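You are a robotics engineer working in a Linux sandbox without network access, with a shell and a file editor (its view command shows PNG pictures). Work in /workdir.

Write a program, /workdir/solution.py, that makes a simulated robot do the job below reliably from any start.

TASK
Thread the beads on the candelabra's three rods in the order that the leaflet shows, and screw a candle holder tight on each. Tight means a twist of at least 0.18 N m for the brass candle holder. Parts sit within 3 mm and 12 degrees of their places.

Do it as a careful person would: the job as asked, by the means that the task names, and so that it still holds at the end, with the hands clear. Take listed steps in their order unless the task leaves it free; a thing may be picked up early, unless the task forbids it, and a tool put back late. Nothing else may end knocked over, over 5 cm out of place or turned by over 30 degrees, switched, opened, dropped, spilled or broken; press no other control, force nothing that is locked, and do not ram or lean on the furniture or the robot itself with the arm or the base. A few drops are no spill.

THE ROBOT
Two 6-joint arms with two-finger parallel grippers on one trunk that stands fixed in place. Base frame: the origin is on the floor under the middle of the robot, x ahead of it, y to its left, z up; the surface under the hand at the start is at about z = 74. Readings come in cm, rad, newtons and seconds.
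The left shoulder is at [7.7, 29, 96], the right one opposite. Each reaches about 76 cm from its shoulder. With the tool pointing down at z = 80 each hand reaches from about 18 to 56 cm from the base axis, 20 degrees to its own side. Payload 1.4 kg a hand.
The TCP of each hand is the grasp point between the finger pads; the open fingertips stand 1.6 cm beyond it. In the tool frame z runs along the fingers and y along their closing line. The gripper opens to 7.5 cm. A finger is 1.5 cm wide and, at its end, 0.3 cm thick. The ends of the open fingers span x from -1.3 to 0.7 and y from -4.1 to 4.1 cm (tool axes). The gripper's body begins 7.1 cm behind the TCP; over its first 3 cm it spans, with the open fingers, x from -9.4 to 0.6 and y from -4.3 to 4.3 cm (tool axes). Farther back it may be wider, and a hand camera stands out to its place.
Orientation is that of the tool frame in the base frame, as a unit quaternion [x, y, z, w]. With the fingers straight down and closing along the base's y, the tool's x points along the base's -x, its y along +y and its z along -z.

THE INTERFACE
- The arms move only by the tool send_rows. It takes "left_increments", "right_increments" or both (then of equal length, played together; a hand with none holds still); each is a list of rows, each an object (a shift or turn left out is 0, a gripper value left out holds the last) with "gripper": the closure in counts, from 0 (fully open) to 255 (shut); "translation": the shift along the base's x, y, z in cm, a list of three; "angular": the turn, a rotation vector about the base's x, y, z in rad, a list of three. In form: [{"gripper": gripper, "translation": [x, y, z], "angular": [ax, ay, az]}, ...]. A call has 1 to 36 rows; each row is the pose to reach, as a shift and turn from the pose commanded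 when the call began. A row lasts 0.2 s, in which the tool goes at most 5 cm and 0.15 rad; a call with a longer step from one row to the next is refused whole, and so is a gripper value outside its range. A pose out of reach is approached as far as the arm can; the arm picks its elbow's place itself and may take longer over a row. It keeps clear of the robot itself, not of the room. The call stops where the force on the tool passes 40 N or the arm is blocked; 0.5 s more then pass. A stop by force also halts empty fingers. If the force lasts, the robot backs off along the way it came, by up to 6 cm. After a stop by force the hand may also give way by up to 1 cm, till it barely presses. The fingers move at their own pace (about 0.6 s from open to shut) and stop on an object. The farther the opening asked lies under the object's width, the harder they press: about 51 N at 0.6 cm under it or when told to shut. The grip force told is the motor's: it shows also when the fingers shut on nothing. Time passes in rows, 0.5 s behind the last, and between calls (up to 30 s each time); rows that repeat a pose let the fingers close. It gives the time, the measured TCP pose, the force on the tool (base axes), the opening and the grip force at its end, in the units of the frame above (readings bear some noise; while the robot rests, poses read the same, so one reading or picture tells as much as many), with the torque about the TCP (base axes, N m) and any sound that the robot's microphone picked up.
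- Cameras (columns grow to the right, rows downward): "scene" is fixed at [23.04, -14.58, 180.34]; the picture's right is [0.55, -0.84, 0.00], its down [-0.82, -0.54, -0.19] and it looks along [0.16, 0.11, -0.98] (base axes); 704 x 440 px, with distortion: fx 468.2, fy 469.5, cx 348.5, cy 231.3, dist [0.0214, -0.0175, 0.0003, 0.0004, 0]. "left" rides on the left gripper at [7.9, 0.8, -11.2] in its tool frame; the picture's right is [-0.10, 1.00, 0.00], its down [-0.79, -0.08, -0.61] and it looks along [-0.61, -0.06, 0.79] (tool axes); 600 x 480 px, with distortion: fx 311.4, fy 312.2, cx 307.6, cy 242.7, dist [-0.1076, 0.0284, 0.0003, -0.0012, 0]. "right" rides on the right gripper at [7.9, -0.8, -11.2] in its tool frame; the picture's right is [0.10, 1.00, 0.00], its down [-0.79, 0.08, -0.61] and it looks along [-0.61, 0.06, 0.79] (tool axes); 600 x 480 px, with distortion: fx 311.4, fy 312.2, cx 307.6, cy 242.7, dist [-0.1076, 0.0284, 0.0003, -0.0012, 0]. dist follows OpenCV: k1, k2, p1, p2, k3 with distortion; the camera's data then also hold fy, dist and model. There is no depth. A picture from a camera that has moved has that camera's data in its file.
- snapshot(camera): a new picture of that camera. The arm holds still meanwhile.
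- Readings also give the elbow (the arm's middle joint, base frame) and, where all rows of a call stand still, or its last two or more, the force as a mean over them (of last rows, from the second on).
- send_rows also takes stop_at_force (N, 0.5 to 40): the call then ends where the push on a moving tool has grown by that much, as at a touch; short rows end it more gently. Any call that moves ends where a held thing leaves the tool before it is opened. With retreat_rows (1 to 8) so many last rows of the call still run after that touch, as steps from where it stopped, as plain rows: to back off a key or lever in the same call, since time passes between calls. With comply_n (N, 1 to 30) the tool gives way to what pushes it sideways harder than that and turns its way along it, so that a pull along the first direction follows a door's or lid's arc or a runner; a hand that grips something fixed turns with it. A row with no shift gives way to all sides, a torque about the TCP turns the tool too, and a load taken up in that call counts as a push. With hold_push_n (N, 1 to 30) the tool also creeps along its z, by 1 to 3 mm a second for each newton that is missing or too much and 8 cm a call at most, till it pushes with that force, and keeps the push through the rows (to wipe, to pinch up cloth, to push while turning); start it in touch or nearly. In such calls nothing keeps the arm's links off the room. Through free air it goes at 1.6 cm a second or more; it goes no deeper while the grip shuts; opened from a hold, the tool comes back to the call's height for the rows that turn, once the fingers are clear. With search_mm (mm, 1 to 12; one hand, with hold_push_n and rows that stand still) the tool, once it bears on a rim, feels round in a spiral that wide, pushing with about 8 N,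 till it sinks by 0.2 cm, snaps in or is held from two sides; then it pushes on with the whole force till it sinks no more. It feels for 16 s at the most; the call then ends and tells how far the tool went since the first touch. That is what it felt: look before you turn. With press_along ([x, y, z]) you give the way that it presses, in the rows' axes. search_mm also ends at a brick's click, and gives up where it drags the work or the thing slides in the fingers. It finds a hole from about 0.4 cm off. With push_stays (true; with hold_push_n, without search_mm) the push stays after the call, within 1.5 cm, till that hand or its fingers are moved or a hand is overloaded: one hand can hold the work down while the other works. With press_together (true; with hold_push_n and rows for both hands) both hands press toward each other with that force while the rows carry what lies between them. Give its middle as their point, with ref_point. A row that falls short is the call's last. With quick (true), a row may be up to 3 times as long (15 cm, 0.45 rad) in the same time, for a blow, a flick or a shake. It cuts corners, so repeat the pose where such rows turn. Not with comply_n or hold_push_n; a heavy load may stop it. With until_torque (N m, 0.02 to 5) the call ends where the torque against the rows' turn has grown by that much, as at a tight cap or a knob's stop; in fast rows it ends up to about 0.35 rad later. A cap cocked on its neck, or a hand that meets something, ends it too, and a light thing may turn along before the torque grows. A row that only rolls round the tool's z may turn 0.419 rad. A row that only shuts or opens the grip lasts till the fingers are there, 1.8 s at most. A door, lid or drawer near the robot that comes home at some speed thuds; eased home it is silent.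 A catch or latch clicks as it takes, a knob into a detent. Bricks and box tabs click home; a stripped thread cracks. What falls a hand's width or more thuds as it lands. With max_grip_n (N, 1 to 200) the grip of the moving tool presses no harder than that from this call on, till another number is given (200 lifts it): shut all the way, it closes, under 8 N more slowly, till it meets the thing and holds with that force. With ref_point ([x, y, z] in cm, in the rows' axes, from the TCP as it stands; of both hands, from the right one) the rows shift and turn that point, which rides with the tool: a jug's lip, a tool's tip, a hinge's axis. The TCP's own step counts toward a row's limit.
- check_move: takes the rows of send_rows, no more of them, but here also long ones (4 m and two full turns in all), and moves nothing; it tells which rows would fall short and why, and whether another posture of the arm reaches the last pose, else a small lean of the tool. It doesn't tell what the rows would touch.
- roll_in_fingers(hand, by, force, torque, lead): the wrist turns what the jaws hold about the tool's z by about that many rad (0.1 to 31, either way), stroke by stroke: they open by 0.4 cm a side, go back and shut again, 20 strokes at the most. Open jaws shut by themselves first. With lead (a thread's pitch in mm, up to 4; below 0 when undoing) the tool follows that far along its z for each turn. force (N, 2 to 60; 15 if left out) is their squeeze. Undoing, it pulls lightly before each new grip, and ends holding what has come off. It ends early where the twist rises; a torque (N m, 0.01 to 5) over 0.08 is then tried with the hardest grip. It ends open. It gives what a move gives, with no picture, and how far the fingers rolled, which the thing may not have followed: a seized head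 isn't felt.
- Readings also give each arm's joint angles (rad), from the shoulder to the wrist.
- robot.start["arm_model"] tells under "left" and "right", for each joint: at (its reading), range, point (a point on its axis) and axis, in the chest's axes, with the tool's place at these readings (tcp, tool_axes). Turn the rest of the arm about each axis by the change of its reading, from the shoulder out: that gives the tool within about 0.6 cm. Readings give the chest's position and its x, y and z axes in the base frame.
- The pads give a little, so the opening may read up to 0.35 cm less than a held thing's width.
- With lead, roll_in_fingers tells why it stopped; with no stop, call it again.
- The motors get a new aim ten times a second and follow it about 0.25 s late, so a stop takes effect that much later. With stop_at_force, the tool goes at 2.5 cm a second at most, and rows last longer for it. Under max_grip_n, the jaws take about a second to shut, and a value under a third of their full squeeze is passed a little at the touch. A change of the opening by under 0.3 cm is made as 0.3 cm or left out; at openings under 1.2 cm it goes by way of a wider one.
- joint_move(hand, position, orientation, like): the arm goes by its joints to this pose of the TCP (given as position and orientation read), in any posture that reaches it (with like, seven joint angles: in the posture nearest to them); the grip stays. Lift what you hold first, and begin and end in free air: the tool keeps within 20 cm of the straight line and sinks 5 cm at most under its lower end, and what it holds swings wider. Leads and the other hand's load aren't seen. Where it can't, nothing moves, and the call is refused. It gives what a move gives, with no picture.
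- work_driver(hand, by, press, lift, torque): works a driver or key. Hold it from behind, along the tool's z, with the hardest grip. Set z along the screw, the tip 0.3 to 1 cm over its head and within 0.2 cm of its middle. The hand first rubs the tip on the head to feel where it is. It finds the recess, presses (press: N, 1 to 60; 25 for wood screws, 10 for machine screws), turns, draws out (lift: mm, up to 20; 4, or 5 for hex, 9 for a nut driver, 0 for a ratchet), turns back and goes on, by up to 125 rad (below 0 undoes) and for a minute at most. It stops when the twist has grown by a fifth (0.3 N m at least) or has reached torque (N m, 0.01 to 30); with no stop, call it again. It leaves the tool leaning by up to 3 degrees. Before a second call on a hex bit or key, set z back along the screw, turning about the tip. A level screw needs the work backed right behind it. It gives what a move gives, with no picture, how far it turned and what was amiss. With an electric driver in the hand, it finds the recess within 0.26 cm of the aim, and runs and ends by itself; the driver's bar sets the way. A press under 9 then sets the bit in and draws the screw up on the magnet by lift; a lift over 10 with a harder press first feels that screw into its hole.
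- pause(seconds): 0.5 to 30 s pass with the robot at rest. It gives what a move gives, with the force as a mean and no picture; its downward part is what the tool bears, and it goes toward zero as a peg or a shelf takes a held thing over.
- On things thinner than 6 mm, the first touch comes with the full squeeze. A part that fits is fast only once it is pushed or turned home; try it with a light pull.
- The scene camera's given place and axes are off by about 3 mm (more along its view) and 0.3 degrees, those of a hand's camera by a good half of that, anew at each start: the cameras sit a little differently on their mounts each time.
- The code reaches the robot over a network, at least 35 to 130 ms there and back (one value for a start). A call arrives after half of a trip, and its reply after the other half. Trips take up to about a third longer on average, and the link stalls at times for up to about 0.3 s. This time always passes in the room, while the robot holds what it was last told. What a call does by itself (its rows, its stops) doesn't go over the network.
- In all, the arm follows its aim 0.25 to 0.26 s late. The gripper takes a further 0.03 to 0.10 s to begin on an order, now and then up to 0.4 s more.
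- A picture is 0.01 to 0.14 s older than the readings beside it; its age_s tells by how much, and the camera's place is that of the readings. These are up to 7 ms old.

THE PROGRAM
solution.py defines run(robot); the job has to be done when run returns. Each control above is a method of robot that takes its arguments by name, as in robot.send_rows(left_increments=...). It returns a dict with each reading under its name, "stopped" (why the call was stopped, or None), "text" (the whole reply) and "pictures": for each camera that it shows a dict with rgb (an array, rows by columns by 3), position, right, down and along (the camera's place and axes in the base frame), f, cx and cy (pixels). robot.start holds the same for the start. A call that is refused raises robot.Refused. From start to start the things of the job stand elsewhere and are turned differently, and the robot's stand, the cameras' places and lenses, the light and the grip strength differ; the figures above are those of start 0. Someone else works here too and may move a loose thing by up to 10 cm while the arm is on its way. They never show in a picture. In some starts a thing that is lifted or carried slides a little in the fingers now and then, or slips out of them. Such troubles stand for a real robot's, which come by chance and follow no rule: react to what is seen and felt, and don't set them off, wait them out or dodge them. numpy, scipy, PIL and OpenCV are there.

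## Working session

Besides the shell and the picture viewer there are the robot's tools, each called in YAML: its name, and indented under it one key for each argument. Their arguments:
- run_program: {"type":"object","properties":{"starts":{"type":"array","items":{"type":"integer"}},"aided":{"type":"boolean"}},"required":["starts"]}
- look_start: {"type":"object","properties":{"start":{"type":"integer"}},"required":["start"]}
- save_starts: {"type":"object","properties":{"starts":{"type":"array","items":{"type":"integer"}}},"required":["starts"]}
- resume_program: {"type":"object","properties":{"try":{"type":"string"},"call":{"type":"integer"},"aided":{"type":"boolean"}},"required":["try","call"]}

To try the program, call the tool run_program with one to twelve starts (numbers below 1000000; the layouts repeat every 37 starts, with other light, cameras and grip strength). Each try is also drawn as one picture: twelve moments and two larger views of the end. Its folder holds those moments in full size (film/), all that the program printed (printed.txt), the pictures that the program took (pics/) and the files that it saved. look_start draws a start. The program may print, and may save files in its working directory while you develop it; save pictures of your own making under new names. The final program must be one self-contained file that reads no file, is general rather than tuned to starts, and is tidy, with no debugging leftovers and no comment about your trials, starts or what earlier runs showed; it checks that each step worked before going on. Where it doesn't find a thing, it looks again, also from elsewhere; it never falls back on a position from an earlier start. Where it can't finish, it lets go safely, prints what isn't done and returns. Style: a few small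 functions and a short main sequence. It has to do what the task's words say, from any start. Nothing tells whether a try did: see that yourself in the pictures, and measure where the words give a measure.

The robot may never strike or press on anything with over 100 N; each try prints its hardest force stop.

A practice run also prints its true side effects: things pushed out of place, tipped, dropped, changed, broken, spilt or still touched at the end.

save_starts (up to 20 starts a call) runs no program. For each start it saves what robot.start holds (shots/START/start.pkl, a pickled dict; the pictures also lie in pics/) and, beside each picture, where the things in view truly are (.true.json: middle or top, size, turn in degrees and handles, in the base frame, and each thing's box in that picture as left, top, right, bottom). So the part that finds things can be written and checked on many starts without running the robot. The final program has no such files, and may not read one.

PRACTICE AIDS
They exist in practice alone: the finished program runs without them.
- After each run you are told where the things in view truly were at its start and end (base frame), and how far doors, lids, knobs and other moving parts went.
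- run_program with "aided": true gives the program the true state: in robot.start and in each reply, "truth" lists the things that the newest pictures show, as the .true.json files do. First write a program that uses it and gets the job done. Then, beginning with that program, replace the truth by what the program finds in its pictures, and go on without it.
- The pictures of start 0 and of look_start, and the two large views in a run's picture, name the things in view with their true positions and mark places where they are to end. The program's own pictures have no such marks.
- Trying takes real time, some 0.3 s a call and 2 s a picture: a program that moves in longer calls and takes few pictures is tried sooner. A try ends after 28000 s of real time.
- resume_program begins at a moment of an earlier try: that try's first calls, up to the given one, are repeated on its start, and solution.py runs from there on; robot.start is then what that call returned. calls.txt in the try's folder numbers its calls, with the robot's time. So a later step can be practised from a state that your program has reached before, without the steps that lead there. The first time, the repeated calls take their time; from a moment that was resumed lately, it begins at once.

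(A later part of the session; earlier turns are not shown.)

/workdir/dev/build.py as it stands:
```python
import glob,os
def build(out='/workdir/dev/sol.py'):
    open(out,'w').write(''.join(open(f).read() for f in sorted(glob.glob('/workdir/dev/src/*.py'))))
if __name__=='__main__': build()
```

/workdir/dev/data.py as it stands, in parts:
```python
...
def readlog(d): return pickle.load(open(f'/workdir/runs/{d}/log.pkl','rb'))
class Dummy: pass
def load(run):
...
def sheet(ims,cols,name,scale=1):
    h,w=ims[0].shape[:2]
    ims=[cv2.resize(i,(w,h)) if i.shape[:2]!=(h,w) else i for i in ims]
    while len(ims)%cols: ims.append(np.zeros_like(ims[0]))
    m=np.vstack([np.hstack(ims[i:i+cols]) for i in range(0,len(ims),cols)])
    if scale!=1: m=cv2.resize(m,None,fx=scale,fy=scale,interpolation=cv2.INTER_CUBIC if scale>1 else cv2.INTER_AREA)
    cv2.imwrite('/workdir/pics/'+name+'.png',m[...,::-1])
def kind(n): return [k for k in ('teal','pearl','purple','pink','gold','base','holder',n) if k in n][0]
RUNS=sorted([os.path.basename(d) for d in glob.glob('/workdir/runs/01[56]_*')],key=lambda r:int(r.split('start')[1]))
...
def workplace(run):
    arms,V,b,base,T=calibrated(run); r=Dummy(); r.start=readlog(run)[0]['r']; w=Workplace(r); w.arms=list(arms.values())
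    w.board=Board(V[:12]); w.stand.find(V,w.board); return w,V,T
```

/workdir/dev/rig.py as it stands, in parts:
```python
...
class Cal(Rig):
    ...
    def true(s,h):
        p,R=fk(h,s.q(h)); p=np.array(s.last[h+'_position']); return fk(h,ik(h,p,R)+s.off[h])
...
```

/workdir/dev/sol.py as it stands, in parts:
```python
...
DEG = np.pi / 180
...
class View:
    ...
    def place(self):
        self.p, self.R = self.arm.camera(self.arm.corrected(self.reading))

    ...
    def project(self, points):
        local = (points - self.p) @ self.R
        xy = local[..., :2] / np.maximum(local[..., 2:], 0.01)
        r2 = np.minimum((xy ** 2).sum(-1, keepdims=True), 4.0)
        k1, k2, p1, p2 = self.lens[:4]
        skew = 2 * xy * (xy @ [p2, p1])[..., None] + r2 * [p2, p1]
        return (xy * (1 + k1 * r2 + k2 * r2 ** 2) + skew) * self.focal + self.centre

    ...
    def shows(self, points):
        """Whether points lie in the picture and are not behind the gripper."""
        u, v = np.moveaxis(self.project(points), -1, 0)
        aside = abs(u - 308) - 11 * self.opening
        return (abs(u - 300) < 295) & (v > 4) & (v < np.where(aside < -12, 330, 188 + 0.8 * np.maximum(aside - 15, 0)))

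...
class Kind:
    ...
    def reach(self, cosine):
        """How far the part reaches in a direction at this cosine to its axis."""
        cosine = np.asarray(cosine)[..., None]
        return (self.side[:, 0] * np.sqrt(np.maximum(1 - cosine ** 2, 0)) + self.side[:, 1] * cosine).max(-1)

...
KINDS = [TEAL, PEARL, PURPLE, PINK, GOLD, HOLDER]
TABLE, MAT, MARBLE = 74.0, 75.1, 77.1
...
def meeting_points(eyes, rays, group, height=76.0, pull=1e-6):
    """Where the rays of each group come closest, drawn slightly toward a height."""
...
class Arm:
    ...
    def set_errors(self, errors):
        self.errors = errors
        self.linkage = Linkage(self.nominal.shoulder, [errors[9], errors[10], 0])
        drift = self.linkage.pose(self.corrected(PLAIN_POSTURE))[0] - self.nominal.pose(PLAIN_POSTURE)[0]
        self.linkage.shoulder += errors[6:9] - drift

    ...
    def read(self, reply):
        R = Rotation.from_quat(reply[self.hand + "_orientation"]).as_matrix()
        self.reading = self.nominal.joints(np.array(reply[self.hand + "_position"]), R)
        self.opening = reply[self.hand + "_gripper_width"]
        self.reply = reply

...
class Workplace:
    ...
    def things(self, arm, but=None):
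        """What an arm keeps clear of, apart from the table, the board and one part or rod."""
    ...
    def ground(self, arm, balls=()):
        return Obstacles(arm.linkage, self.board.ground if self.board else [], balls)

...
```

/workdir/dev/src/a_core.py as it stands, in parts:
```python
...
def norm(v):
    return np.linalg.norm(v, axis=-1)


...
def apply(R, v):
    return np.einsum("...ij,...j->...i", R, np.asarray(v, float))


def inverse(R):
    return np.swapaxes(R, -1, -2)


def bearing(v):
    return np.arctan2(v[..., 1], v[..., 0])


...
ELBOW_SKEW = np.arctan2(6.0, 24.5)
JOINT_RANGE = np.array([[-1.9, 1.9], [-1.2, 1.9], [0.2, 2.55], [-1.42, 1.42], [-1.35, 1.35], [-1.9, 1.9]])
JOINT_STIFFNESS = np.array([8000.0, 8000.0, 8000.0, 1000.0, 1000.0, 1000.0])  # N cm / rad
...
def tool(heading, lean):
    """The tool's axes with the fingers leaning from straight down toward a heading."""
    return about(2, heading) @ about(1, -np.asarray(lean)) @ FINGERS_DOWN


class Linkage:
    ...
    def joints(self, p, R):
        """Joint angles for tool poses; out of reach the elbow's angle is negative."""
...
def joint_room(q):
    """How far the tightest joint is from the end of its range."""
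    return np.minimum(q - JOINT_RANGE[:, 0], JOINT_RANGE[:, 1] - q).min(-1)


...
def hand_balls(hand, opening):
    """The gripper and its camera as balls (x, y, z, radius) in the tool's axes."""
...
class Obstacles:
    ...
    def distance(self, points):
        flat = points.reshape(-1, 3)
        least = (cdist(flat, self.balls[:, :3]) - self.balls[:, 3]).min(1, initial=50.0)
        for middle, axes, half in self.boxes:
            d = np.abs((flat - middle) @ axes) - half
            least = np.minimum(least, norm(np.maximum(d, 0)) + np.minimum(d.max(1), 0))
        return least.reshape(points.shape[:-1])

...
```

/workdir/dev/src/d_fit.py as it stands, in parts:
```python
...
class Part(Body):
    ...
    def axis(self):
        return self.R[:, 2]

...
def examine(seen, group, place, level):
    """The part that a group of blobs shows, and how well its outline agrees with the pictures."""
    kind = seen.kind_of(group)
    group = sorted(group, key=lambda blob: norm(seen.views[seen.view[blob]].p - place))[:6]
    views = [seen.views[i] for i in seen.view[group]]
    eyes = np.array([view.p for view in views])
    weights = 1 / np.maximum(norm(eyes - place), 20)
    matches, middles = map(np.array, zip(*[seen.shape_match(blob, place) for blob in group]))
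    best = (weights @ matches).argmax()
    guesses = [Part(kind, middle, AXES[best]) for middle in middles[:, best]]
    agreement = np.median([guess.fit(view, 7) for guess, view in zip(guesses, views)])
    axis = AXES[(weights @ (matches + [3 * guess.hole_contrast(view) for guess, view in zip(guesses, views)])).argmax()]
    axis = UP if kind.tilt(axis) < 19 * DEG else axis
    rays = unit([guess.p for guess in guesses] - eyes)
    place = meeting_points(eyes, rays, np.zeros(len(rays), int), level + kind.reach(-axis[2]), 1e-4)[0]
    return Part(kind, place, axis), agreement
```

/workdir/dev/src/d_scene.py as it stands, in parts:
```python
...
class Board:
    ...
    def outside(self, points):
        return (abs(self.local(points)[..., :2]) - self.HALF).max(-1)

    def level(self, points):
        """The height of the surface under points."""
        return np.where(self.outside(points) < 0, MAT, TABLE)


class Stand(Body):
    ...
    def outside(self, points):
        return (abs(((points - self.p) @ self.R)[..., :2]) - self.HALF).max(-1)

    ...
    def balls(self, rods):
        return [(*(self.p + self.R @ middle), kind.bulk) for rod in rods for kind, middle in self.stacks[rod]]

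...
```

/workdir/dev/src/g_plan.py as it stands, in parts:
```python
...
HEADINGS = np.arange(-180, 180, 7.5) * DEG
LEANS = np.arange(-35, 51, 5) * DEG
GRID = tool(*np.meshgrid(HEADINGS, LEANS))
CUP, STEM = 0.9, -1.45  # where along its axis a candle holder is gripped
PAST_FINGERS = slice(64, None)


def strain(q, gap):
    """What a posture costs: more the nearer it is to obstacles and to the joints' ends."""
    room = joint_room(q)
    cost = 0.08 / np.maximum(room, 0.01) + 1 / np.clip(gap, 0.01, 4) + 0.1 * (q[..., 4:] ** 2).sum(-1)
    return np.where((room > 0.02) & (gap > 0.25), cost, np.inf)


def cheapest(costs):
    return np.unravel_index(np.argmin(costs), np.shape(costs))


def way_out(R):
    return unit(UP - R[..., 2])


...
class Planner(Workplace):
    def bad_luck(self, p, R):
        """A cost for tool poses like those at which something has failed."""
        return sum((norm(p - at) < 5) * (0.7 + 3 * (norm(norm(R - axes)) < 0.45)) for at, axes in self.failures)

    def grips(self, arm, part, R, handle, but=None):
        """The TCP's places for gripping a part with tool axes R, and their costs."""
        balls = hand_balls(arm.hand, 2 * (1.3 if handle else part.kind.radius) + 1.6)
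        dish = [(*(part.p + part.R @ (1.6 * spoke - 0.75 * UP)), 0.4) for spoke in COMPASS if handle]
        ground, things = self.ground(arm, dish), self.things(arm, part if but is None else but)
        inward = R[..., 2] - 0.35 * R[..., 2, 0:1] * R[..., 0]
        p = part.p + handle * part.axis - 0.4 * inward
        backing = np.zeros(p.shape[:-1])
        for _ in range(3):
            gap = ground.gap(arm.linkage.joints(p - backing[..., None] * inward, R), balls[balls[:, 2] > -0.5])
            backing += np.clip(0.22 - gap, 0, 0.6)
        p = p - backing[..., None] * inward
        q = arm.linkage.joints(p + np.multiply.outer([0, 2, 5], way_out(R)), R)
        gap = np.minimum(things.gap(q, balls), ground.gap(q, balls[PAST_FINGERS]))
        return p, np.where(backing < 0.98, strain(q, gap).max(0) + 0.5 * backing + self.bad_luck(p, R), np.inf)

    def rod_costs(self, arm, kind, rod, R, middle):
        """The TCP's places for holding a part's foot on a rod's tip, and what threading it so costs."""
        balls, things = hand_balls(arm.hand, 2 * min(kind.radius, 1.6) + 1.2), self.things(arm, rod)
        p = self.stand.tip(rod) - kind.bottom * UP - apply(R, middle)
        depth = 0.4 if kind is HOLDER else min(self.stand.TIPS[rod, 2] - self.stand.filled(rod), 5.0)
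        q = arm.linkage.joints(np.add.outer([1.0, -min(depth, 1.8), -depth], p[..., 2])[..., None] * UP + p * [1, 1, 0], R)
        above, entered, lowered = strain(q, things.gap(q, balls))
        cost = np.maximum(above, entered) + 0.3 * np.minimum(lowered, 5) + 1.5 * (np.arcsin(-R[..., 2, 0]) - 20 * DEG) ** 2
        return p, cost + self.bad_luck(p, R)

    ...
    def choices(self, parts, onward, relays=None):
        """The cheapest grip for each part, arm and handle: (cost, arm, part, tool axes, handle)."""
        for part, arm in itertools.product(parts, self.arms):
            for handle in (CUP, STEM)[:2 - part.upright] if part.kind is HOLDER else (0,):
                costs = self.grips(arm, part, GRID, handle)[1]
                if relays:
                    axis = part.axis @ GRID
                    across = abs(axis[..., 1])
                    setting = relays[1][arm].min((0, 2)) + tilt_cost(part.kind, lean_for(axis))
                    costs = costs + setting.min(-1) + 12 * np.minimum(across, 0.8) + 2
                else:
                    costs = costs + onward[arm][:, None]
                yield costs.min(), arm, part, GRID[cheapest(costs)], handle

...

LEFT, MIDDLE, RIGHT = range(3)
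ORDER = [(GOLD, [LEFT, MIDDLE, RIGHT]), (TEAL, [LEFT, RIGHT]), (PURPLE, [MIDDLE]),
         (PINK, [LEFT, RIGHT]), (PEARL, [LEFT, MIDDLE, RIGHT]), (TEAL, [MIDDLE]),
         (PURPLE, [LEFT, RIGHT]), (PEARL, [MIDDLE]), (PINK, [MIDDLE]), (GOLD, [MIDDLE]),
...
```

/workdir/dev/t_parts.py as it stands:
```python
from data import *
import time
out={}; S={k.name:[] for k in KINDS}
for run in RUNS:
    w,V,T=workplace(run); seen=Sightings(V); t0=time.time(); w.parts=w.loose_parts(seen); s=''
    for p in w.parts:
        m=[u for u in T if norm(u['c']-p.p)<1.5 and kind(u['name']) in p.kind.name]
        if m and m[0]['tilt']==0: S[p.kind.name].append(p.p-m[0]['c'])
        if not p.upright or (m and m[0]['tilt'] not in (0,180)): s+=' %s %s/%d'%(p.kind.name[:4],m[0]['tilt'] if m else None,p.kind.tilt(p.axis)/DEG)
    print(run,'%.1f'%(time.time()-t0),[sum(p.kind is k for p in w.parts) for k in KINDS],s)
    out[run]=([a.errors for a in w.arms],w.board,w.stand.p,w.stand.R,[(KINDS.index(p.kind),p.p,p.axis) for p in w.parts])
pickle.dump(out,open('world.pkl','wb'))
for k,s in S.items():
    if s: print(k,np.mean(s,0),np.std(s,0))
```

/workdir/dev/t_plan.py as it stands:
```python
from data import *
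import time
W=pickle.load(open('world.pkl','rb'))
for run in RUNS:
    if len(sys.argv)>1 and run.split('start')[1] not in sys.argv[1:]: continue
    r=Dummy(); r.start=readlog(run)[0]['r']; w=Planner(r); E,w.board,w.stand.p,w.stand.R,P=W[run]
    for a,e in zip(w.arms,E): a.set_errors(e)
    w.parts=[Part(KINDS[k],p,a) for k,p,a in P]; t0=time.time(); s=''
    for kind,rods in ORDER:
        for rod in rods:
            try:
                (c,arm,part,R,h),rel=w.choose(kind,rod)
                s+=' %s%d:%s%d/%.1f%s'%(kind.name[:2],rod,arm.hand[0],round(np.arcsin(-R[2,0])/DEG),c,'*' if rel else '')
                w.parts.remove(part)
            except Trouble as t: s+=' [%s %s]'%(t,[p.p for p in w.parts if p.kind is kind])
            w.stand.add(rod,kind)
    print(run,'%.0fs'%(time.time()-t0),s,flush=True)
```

```bash
cd /workdir/dev && python3 - <<'E'
from data import *
for st,xy in ((2,(25.6,1)),(7,(17.2,16)),(14,(29.3,29.8)),(18,(69.9,3.3))):
    run=[r for r in RUNS if r.endswith('start%d'%st)][0]
    w,V,T=workplace(run); u=min(T,key=lambda u:norm(u['c'][:2]-xy)); print(st,u)
    vs=sorted([v for v in V if v.shows(u['c'])],key=lambda v:norm(v.p-u['c']))[:4]
    ims=[]
    for v in vs:
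        x,y=v.project(u['c']); M=np.array([[3,0,150-3*x],[0,3,150-3*y]]); ims.append(np.uint8(cv2.warpAffine(v.rgb,M,(300,300),flags=cv2.INTER_CUBIC).clip(0,255)))
    while len(ims)<4: ims.append(ims[0]*0)
    globals().setdefault('A',[]).extend(ims)
sheet(A,4,'a')
import json
rows=[]
for s in range(37):
    for f in glob.glob(f'/workdir/shots/{s}/**/*.true.json',recursive=True):
        T=json.load(open(f)); T=T if isinstance(T,list) else T.get('things',T)
        for u in T:
            c=np.array(u['centre']); rows.append((s,u['name'],round(min(norm(c[:2]-[6,30]),norm(c[:2]-[6,-30])),1),tuple(c.tolist()),u.get('tilt')))
rows=set(r for r in rows if 'bead' in r[1] or 'pearl' in r[1] or 'holder' in r[1])
print(*sorted(rows,key=lambda r:-r[2])[:10],sep='\n'); print(*sorted(rows,key=lambda r:r[3][0])[:12],sep='\n')
E
```

```text
2 {'name': 'gold spacer bead', 'centre': [25.6, 1.1, 75.0], 'size': [1.9, 1.9, 1.1], 'yaw': 34.0, 'tilt': 50, 'foot_top_z': [73.7, 76.3], 'c': array([25.617,  1.061, 74.979])}
7 {'name': 'gold spacer bead', 'centre': [17.2, 15.9, 75.6], 'size': [1.9, 1.9, 1.1], 'yaw': 162.0, 'tilt': 0, 'foot_top_z': [75.1, 76.2], 'c': array([17.329, 15.989, 75.583])}
14 {'name': 'gold spacer bead', 'centre': [29.1, 29.7, 75.6], 'size': [1.9, 1.9, 1.1], 'yaw': 153.0, 'tilt': 0, 'foot_top_z': [75.1, 76.2], 'c': array([29.244, 29.697, 75.574])}
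18 {'name': 'gold spacer bead', 'centre': [69.8, 3.4, 75.6], 'size': [1.9, 1.9, 1.1], 'yaw': 20.0, 'tilt': 0, 'foot_top_z': [75.1, 76.2], 'c': array([69.982,  3.26 , 75.697])}
(18, 'gold spacer bead', np.float64(69.1), (69.8, 3.4, 75.6), 0)
(22, 'gold spacer bead', np.float64(67.8), (68.4, -3.5, 74.5), 0)
(19, 'gold spacer bead', np.float64(66.2), (65.3, 0.6, 75.6), 0)
(36, 'purple barrel bead', np.float64(65.9), (71.7, -24.7, 75.0), 84)
(14, 'gold spacer bead', np.float64(65.4), (67.6, -7.9, 74.5), 0)
(15, 'large teal bead', np.float64(64.0), (68.4, -15.7, 76.6), 0)
(22, 'purple barrel bead', np.float64(63.6), (64.6, -5.2, 76.4), 0)
(14, 'large teal bead', np.float64(63.3), (62.3, -1.0, 76.6), 0)
(6, 'gold spacer bead', np.float64(62.8), (62.0, 1.5, 75.6), 0)
(18, 'large cream pearl', np.float64(62.4), (65.5, 11.1, 76.1), 0)
(23, 'pink faceted bead', np.float64(13.8), (17.8, -22.9, 74.9), 180)
(33, 'large cream pearl', np.float64(14.4), (19.3, 24.4, 76.2), 0)
(27, 'large cream pearl', np.float64(19.4), (20.0, 16.6, 75.2), 120)
(33, 'pink faceted bead', np.float64(16.8), (20.9, 37.8, 76.0), 0)
(23, 'large cream pearl', np.float64(15.2), (21.2, 31.1, 76.2), 0)
(7, 'large cream pearl', np.float64(18.3), (21.3, 40.1, 75.1), 0)
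(24, 'gold spacer bead', np.float64(15.7), (21.4, 33.0, 75.6), 0)
(17, 'large cream pearl', np.float64(19.1), (22.0, 19.6, 76.1), 0)
(1, 'gold spacer bead', np.float64(19.6), (22.2, 18.9, 75.6), 0)
(7, 'large teal bead', np.float64(20.7), (22.6, -17.6, 76.6), 0)
(13, 'pink faceted bead', np.float64(16.8), (22.7, -27.8, 76.0), 0)
(23, 'pink faceted bead', np.float64(20.9), (22.7, -17.4, 76.0), 0)
```

View /workdir/pics/a.png

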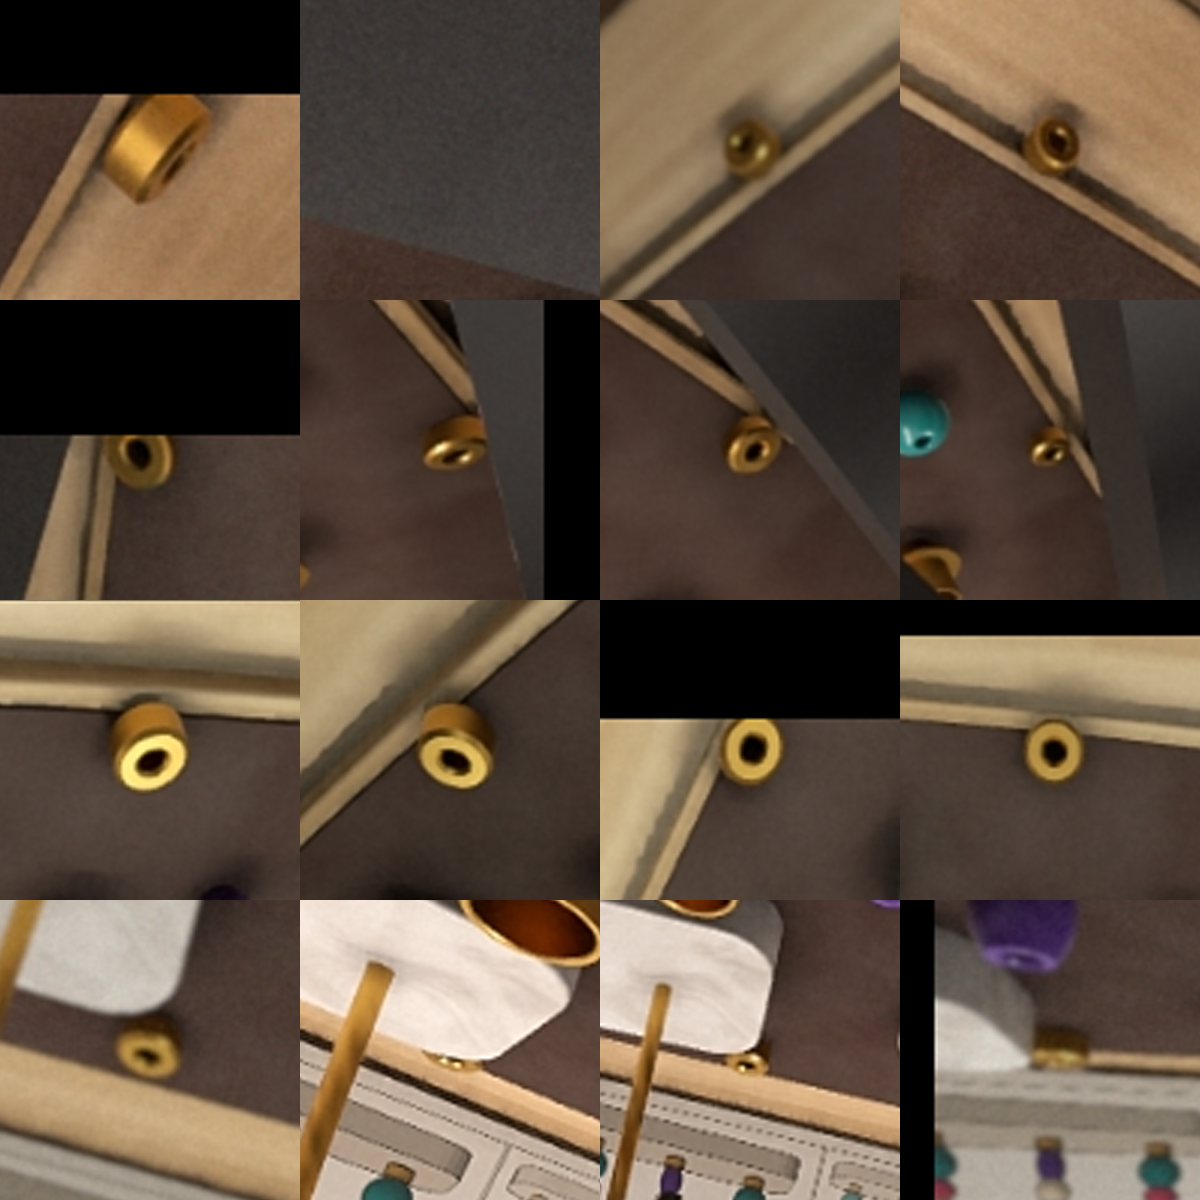

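```bash
cd /workdir/dev && python3 - <<'E'
def sub(f,a,b):
    s=open('src/'+f).read(); assert s.count(a)==1,(f,a,s.count(a)); open('src/'+f,'w').write(s.replace(a,b))
sub('d_fit.py','''    place = meeting_points(eyes, rays, np.zeros(len(rays), int), level + kind.reach(-axis[2]), 1e-4)[0]
''','''    place = meeting_points(eyes, rays, np.zeros(len(rays), int), level + kind.reach(-axis[2]), 2e-3)[0]
    place[2] = level + kind.reach(-axis[2])
''')
sub('d_scene.py','self.outside(points) < 0, MAT','self.outside(points) < 0.3, MAT')
s=open('src/g_plan.py').read()
a=s.index('        inward = R[..., 2]'); b=s.index('    def rod_costs')
s=s[:a]+'''        places = part.p + handle * part.axis - apply(R[..., None, :, :], PAD)
        ends = balls[balls[:, 2] > 0.5]
        gaps = (ground.distance(places[..., None, :] + (ends[:, :3] @ inverse(R))[..., None, :, :]) - ends[:, 3]).min(-1)
        holds = np.where(gaps > 0, PAD_COSTS + 8 * np.maximum(0.22 - gaps, 0), np.inf)
        p = np.take_along_axis(places, holds.argmin(-1)[..., None, None], -2)[..., 0, :]
        q = arm.linkage.joints(p + np.multiply.outer([0, 2, 5], way_out(R)), R)
        gap = np.minimum(things.gap(q, balls), ground.gap(q, balls[PAST_FINGERS]))
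        return p, strain(q, gap).max(0) + holds.min(-1) + self.bad_luck(p, R)

'''+s[b:]
s=s.replace('''PAST_FINGERS = slice(64, None)
''','''PAST_FINGERS = slice(64, None)
PAD = np.array([(x, 0, z) for x in (-0.35, -0.05, 0.2, 0.4) for z in (0.4, 0.65, 0.9, 1.1, 1.25, 1.4)])
PAD_COSTS = 4 * (PAD[:, 0] + 0.05) ** 2 + (PAD[:, 2] - 0.4) ** 3  # of holding a part at these places between the fingers
''')
open('src/g_plan.py','w').write(s)
E
python3 build.py; python3 t_parts.py | tail -6; cat > t_plan2.py <<'E'
from data import *
W=pickle.load(open('world.pkl','rb'))
for st,xy in ((2,(25.6,1)),(7,(17.2,16)),(14,(29.3,29.8)),(18,(69.9,3.3))):
    run=[r for r in RUNS if r.endswith('start%d'%st)][0]
    r=Dummy(); r.start=readlog(run)[0]['r']; w=Planner(r); E,w.board,w.stand.p,w.stand.R,P=W[run]
    for a,e in zip(w.arms,E): a.set_errors(e)
    w.parts=[Part(KINDS[k],p,a) for k,p,a in P]
    part=min(w.parts,key=lambda p:norm(p.p[:2]-xy)); print(st,part.p,part.axis)
    for arm in w.arms:
        R=GRID; p,c=w.grips(arm,part,R,0); balls=hand_balls(arm.hand,3.5)
        q=arm.linkage.joints(p + np.multiply.outer([0, 2, 5], way_out(R)), R); ok=joint_room(q).min(0)>.02
        g1=w.things(arm,part).gap(q,balls).min(0); i=cheapest(c)
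        print('  ',arm.hand,'reach',ok.sum(),np.isfinite(c).sum(),c.min(),LEANS[i[0]]/DEG,HEADINGS[i[1]]/DEG,(part.p-p[i])@R[i],g1[i],q[0][i])
        if st==7:
            for k in np.argsort(-np.where(ok,g1,-9).ravel())[:6]:
                i=np.unravel_index(k,g1.shape); ce,ra=arm.linkage.balls(q[0][i],balls); d=w.things(arm,part).distance(ce)[0]-ra
                print('      ',LEANS[i[0]]/DEG,HEADINGS[i[1]]/DEG,g1[i],d.argmin(),ce[0,d.argmin()],q[0][i])
E
python3 t_plan2.py
```

```text
teal bead [-0.035 -0.023 -0.019] [0.058 0.064 0.029]
pearl [-0.072 -0.04  -0.025] [0.095 0.074 0.067]
purple bead [-0.02  -0.005 -0.02 ] [0.069 0.052 0.036]
pink bead [-0.048 -0.028 -0.021] [0.07  0.069 0.051]
gold spacer [-0.068 -0.042  0.024] [0.083 0.087 0.05 ]
candle holder [-0.139 -0.175  0.142] [0. 0. 0.]
2 [25.594  1.077 74.955] [ 0.696  0.123 -0.707]
   left reach 480 13 1.9536342941408027 -5.0 7.499999999999999 [-0.35 -0.    1.25] 1.292089977474976 [-0.833  0.711  1.544  0.708 -0.085  0.961]
   right reach 473 10 1.931314419627111 -5.0 7.499999999999999 [-0.35 -0.    1.25] 1.2920899774750034 [ 0.912  0.784  1.424  0.765  0.078 -0.778]
7 [17.222 15.609 75.65 ] [0. 0. 1.]
   left reach 376 1 4.362959006422718 -14.999999999999998 0.0 [-0.05  0.    1.4 ] 0.31664526034850393 [-0.592  0.446  2.105  0.585 -0.152  0.574]
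       -14.999999999999998 0.0 0.31664526034850393 4 [17.789 13.337 78.448] [-0.592  0.446  2.105  0.585 -0.152  0.574]
       -10.0 0.0 0.13292713323588667 4 [17.543 13.337 78.487] [-0.625  0.371  2.176  0.511 -0.11   0.616]
       -14.999999999999998 -7.499999999999999 0.05570068641491438 4 [17.488 13.282 78.448] [-0.63   0.464  2.074  0.609 -0.132  0.483]
       -14.999999999999998 7.499999999999999 0.05570068641489401 36 [17.488 17.937 78.448] [-0.555  0.426  2.14   0.556 -0.172  0.668]
       -20.0 -14.999999999999998 -0.019574933501580682 4 [17.415 13.204 78.388] [-0.65   0.559  1.967  0.715 -0.138  0.364]
       -5.0 0.0 -0.022145453782863256 5 [17.504 13.192 79.413] [-0.663  0.304  2.247  0.433 -0.062  0.66 ]
   right reach 377 0 inf -35.0 -180.0 [-0.35  0.    1.25] -6.347948046826094 [ 1.626  1.037  1.107  0.792 -0.594  1.505]
       -20.0 -14.999999999999998 -0.019574933501587732 4 [17.415 13.204 78.388] [ 1.115  1.075  0.906  0.996  0.357 -1.364]
       -25.0 -7.499999999999999 -0.03420168737820484 31 [27.711 11.858 78.296] [ 1.098  1.212  0.673  1.177  0.424 -1.194]
       -25.0 -14.999999999999998 -0.037128631405940804 31 [27.131 10.521 78.296] [ 1.089  1.117  0.864  1.028  0.44  -1.327]
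       -25.0 -22.5 -0.08723473355481323 4 [17.317 13.11  78.307] [ 1.084  1.035  1.028  0.888  0.449 -1.466]
       -20.0 -22.5 -0.17763047212120742 5 [17.496 12.88  79.353] [ 1.112  1.005  1.044  0.882  0.363 -1.5  ]
       -25.0 -29.999999999999996 -0.20228741581118592 5 [17.412 12.709 79.225] [ 1.083  0.963  1.173  0.754  0.451 -1.611]
14 [29.275 29.75  75.65 ] [0. 0. 1.]
   left reach 414 338 1.1788605148623672 0.0 0.0 [-0.05  0.    1.25] 2.8889849733010626 [-0.017  0.293  2.184  0.437  0.002  0.017]
   right reach 40 0 inf -35.0 -180.0 [-0.35  0.    1.25] -9.0 [ 1.441  1.808 -0.488  1.486 -0.59   1.727]
18 [69.908  3.296 75.65 ] [0. 0. 1.]
   left reach 0 0 inf -35.0 -180.0 [-0.35  0.    1.25] -9.0 [-0.485  1.627 -0.     0.743  0.262 -2.729]
   right reach 0 0 inf -35.0 -180.0 [-0.35  0.    1.25] -9.0 [ 0.588  1.668 -0.14   0.851 -0.318  2.638]
```

```bash
cd /workdir/dev && python3 - <<'E'
from data import *
W=pickle.load(open('world.pkl','rb'))
st=pickle.load(open(glob.glob('/workdir/shots/18/start.pkl')[0],'rb'))
for j in st['arm_model']['left']['joints'] if 'joints' in st['arm_model']['left'] else [st['arm_model']['left']]: print(j)
run='016_start18'
r=Dummy(); r.start=readlog(run)[0]['r']; w=Planner(r); E,w.board,w.stand.p,w.stand.R,P=W[run]
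for a,e in zip(w.arms,E): a.set_errors(e); print(e, a.linkage.shoulder)
w.parts=[Part(KINDS[k],p,a) for k,p,a in P]
part=min(w.parts,key=lambda p:norm(p.p[:2]-(70,3)));arm=w.arms[0];balls=hand_balls('left',3.5)
h=bearing(part.p-arm.linkage.shoulder)
for lean in (50,52,54,56):
  for g in ((0.2,0,1.1),(0.2,0,1.4),(0.4,0,1.4),(-.05,0,1.4)):
    R=tool(h,lean*DEG); p=part.p-R@g; q=arm.linkage.joints(p,R); c=p+balls[:,:3]@R.T; d=w.ground(arm).distance(c)-balls[:,3]
    print(lean,g,q,'fing %.2f cam %.2f things %.2f'%(d[:64].min(),d[64:].min(),(w.things(arm,part).distance(c)-balls[:,3]).min()))
E
```

```text
{'at': [-0.49969, 0.08325, 0.0, 1.76924, 1.2809, 1.58371, -0.49724], 'range': [[-2.58309, 3.01942], [-1.53589, 2.05949], [0.0, 0.0], [0.03491, 3.05433], [-1.53589, 1.53589], [0.03491, 3.10669], [-2.05949, 2.05949]], 'point': [[6.0, 30.0, -4.09], [7.76, 30.96, 0.0], [7.76, 30.96, 0.0], [9.68, 32.01, 26.31], [31.8, 44.08, 25.26], [35.32, 46.01, 17.9], [31.86, 44.17, 14.33]], 'axis': [[0.0, 0.0, -1.0], [-0.4792, 0.8777, 0.0], [0.0, 0.0, 0.0], [-0.4792, 0.8777, 0.0], [-0.4792, 0.8777, 0.0], [0.8777, 0.4792, 0.0082], [-0.001, -0.0153, 0.9999]], 'slides': [False, False, False, False, False, False, False], 'tcp': [27.47, 44.36, 1.23], 'tool_axes': [[-1.0, -0.0026, -0.0011], [-0.0026, 0.9999, 0.0153], [0.001, 0.0153, -0.9999]]}
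[-0.     0.009  0.009 -0.039  0.003 -0.008 -0.004  0.076 -0.097 -0.001 -0.023 -0.018  0.306  0.01 ] [ 5.437 30.018 96.001]
[-0.001 -0.001 -0.005  0.05  -0.025  0.032  0.004 -0.076  0.043 -0.003 -0.007  0.066 -0.012 -0.38 ] [  7.138 -29.453  95.693]
50 (0.2, 0, 1.1) [-0.394  1.54   0.138  0.374 -0.004  0.006] fing 0.10 cam 0.96 things -1.55
50 (0.2, 0, 1.4) [-0.394  1.489  0.235  0.328 -0.004  0.006] fing 0.29 cam 1.15 things -1.36
50 (0.4, 0, 1.4) [-0.394  1.508  0.188  0.355 -0.004  0.006] fing 0.45 cam 1.31 things -1.25
50 (-0.05, 0, 1.4) [-0.394  1.469  0.282  0.3   -0.004  0.006] fing 0.10 cam 0.96 things -1.48
52 (0.2, 0, 1.1) [-0.394  1.448  0.35   0.219 -0.004  0.007] fing 0.10 cam 0.41 things -1.95
52 (0.2, 0, 1.4) [-0.394  1.42   0.4    0.196 -0.004  0.007] fing 0.29 cam 0.60 things -1.78
52 (0.4, 0, 1.4) [-0.394  1.428  0.376  0.212 -0.004  0.007] fing 0.44 cam 0.75 things -1.70
52 (-0.05, 0, 1.4) [-0.394  1.41   0.428  0.178 -0.004  0.007] fing 0.09 cam 0.40 things -1.85
54 (0.2, 0, 1.1) [-0.394  1.401  0.471  0.109 -0.004  0.007] fing 0.10 cam -0.14 things -2.17
54 (0.2, 0, 1.4) [-0.394  1.378  0.511  0.092 -0.004  0.007] fing 0.28 cam 0.04 things -2.06
54 (0.4, 0, 1.4) [-0.394  1.383  0.493  0.105 -0.004  0.007] fing 0.44 cam 0.20 things -2.04
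54 (-0.05, 0, 1.4) [-0.394  1.372  0.532  0.077 -0.004  0.007] fing 0.07 cam -0.17 things -2.03
56 (0.2, 0, 1.1) [-0.394  1.369  0.563  0.014 -0.004  0.007] fing 0.10 cam -0.69 things -2.06
56 (0.2, 0, 1.4) [-0.394  1.349  0.598 -0.001 -0.004  0.007] fing 0.27 cam -0.52 things -2.05
56 (0.4, 0, 1.4) [-0.394  1.352  0.584  0.01  -0.004  0.007] fing 0.43 cam -0.36 things -2.13
56 (-0.05, 0, 1.4) [-0.394  1.345  0.614 -0.013 -0.004  0.007] fing 0.06 cam -0.73 things -1.91
```

```bash
cd /workdir/dev && python3 - <<'E'
def sub(f,a,b):
    s=open('src/'+f).read(); assert s.count(a)==1,(f,a,s.count(a)); open('src/'+f,'w').write(s.replace(a,b))
s=open('src/g_plan.py').read()
a=s.index('        places = part.p + handle'); b=s.index('        p = np.take_along_axis')
s=s[:a]+'''        places = part.p + handle * part.axis - apply(R[..., None, :, :], PAD)
        room = joint_room(arm.linkage.joints(places, R[..., None, :, :]))
        ends, gaps = balls[balls[:, 2] > 0.8], np.zeros(room.shape)
        corners = (places[..., None, :] + (ends[:, :3] @ inverse(R))[..., None, :, :])[room > 0.02]
        gaps[room > 0.02] = (ground.distance(corners) - ends[:, 3]).min(-1)
        holds = np.where(gaps > 0, PAD_COSTS + 8 * np.maximum(0.22 - gaps, 0) + 0.02 / abs(room), np.inf)
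'''+s[b:]
s=s.replace('np.arange(-35, 51, 5) * DEG','np.arange(-32.5, 53, 5) * DEG')
s=s.replace('''                yield costs.min(), arm, part''','''                yield costs.min() - 3 * (self.stand.outside(part.p) < 4), arm, part''')
s=s.replace('''        """The cheapest grip for each part, arm and handle: (cost, arm, part, tool axes, handle)."""''','''        """The cheapest grip for each part, arm and handle: (cost, arm, part, tool axes, handle).

        Parts beside the candelabra are favoured, since its growing stacks will get in their way.
        """''')
a=s.index('\n\nLEFT, MIDDLE'); order=s[a:]; s=s[:a]
open('src/g_plan.py','w').write(s)
open('src/z_main.py','w').write(order)
sub('a_core.py','[0.2, 2.55]','[0.15, 2.55]')
E
python3 build.py; python3 t_plan2.py | grep -v '^       '; time python3 t_plan.py 18 7 2
```

```text
2 [25.594  1.077 74.955] [ 0.696  0.123 -0.707]
   left reach 474 9 1.9629570386016642 -2.5 7.499999999999999 [-0.35 -0.    0.9 ] 0.8003224441336452 [-0.85   0.695  1.579  0.663 -0.05   0.98 ]
   right reach 474 8 1.9033113584411046 -2.5 7.499999999999999 [-0.35 -0.    0.9 ] 0.8233599089732799 [ 0.926  0.763  1.47   0.708  0.048 -0.794]
7 [17.222 15.609 75.65 ] [0. 0. 1.]
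   left reach 358 0 inf -32.5 -180.0 [-0.35 -0.    0.4 ] -9.0 [-1.581  0.389  2.658 -0.136  0.551 -1.559]
   right reach 386 1 4.84402358000534 -22.5 -7.499999999999999 [-0.05 -0.    1.4 ] 0.3322402808622811 [ 1.11   1.181  0.714  1.146  0.385 -1.213]
14 [29.275 29.75  75.65 ] [0. 0. 1.]
   left reach 401 331 1.2974520567211905 2.5 -14.999999999999998 [-0.05  0.    1.25] 2.7433711078516847 [-0.056  0.252  2.232  0.387 -0.007 -0.205]
   right reach 50 0 inf -32.5 -180.0 [-0.35 -0.    0.4 ] -9.0 [ 1.424  1.816 -0.499  1.486 -0.546  1.742]
18 [69.908  3.296 75.65 ] [0. 0. 1.]
   left reach 5 0 inf -32.5 -180.0 [-0.35 -0.    0.4 ] -9.0 [-0.477  1.67  -0.09   0.829  0.241 -2.726]
   right reach 2 0 inf -32.5 -180.0 [-0.35 -0.    0.4 ] -9.0 [ 0.579  1.711 -0.228  0.934 -0.292  2.635]
015_start2 34s  go0:l18/-1.2 go1:r18/1.8 go2:r12/1.9 te0:r28/0.9 te2:r33/1.0 pu1:r28/0.9 pi0:r22/1.1 pi2:r22/1.0 pe0:l28/1.0 pe1:l28/1.2 pe2:r12/1.7 te1:r22/1.1 pu0:r28/0.9 pu2:r18/1.1 pe1:l28/1.6 pi1:l28/1.3 go1:r-2/12.7* ca0:l33/2.4 ca2:r28/2.4 ca1:l38/2.8
016_start7 45s  go0:l18/-1.1 go1:r18/2.1 go2:r12/2.2 te0:r22/1.0 te2:l38/1.6 pu1:r28/0.9 pi0:l18/1.1 pi2:r22/1.0 pe0:l12/1.4 pe1:r22/1.4 pe2:l18/1.5 te1:r28/1.9 pu0:r22/1.0 pu2:r33/1.3 pe1:l-12/2.5 pi1:l33/1.3 go1:r-22/7.0 ca0:l18/2.4 ca2:r48/2.9 ca1:r-12/5.8*
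016_start18 29s  go0:r42/2.2 go1:r38/2.0 go2:r28/1.8 te0:l48/1.3 te2:r28/1.0 pu1:r38/-1.1 pi0:l48/1.7 pi2:r38/1.4 pe0:l48/1.5 pe1:r38/1.6 pe2:l12/4.3* te1:r38/1.4 pu0:r42/1.4 pu2:r28/1.0 pe1:l38/11.4* pi1:l52/4.3 [found no gold spacer that can be taken [array([69.908,  3.296, 75.65 ])]] ca0:r52/0.7 ca2:r38/2.6 ca1:r52/3.0
real	1m49.900s
user	2m39.710s
sys	0m8.945s
```

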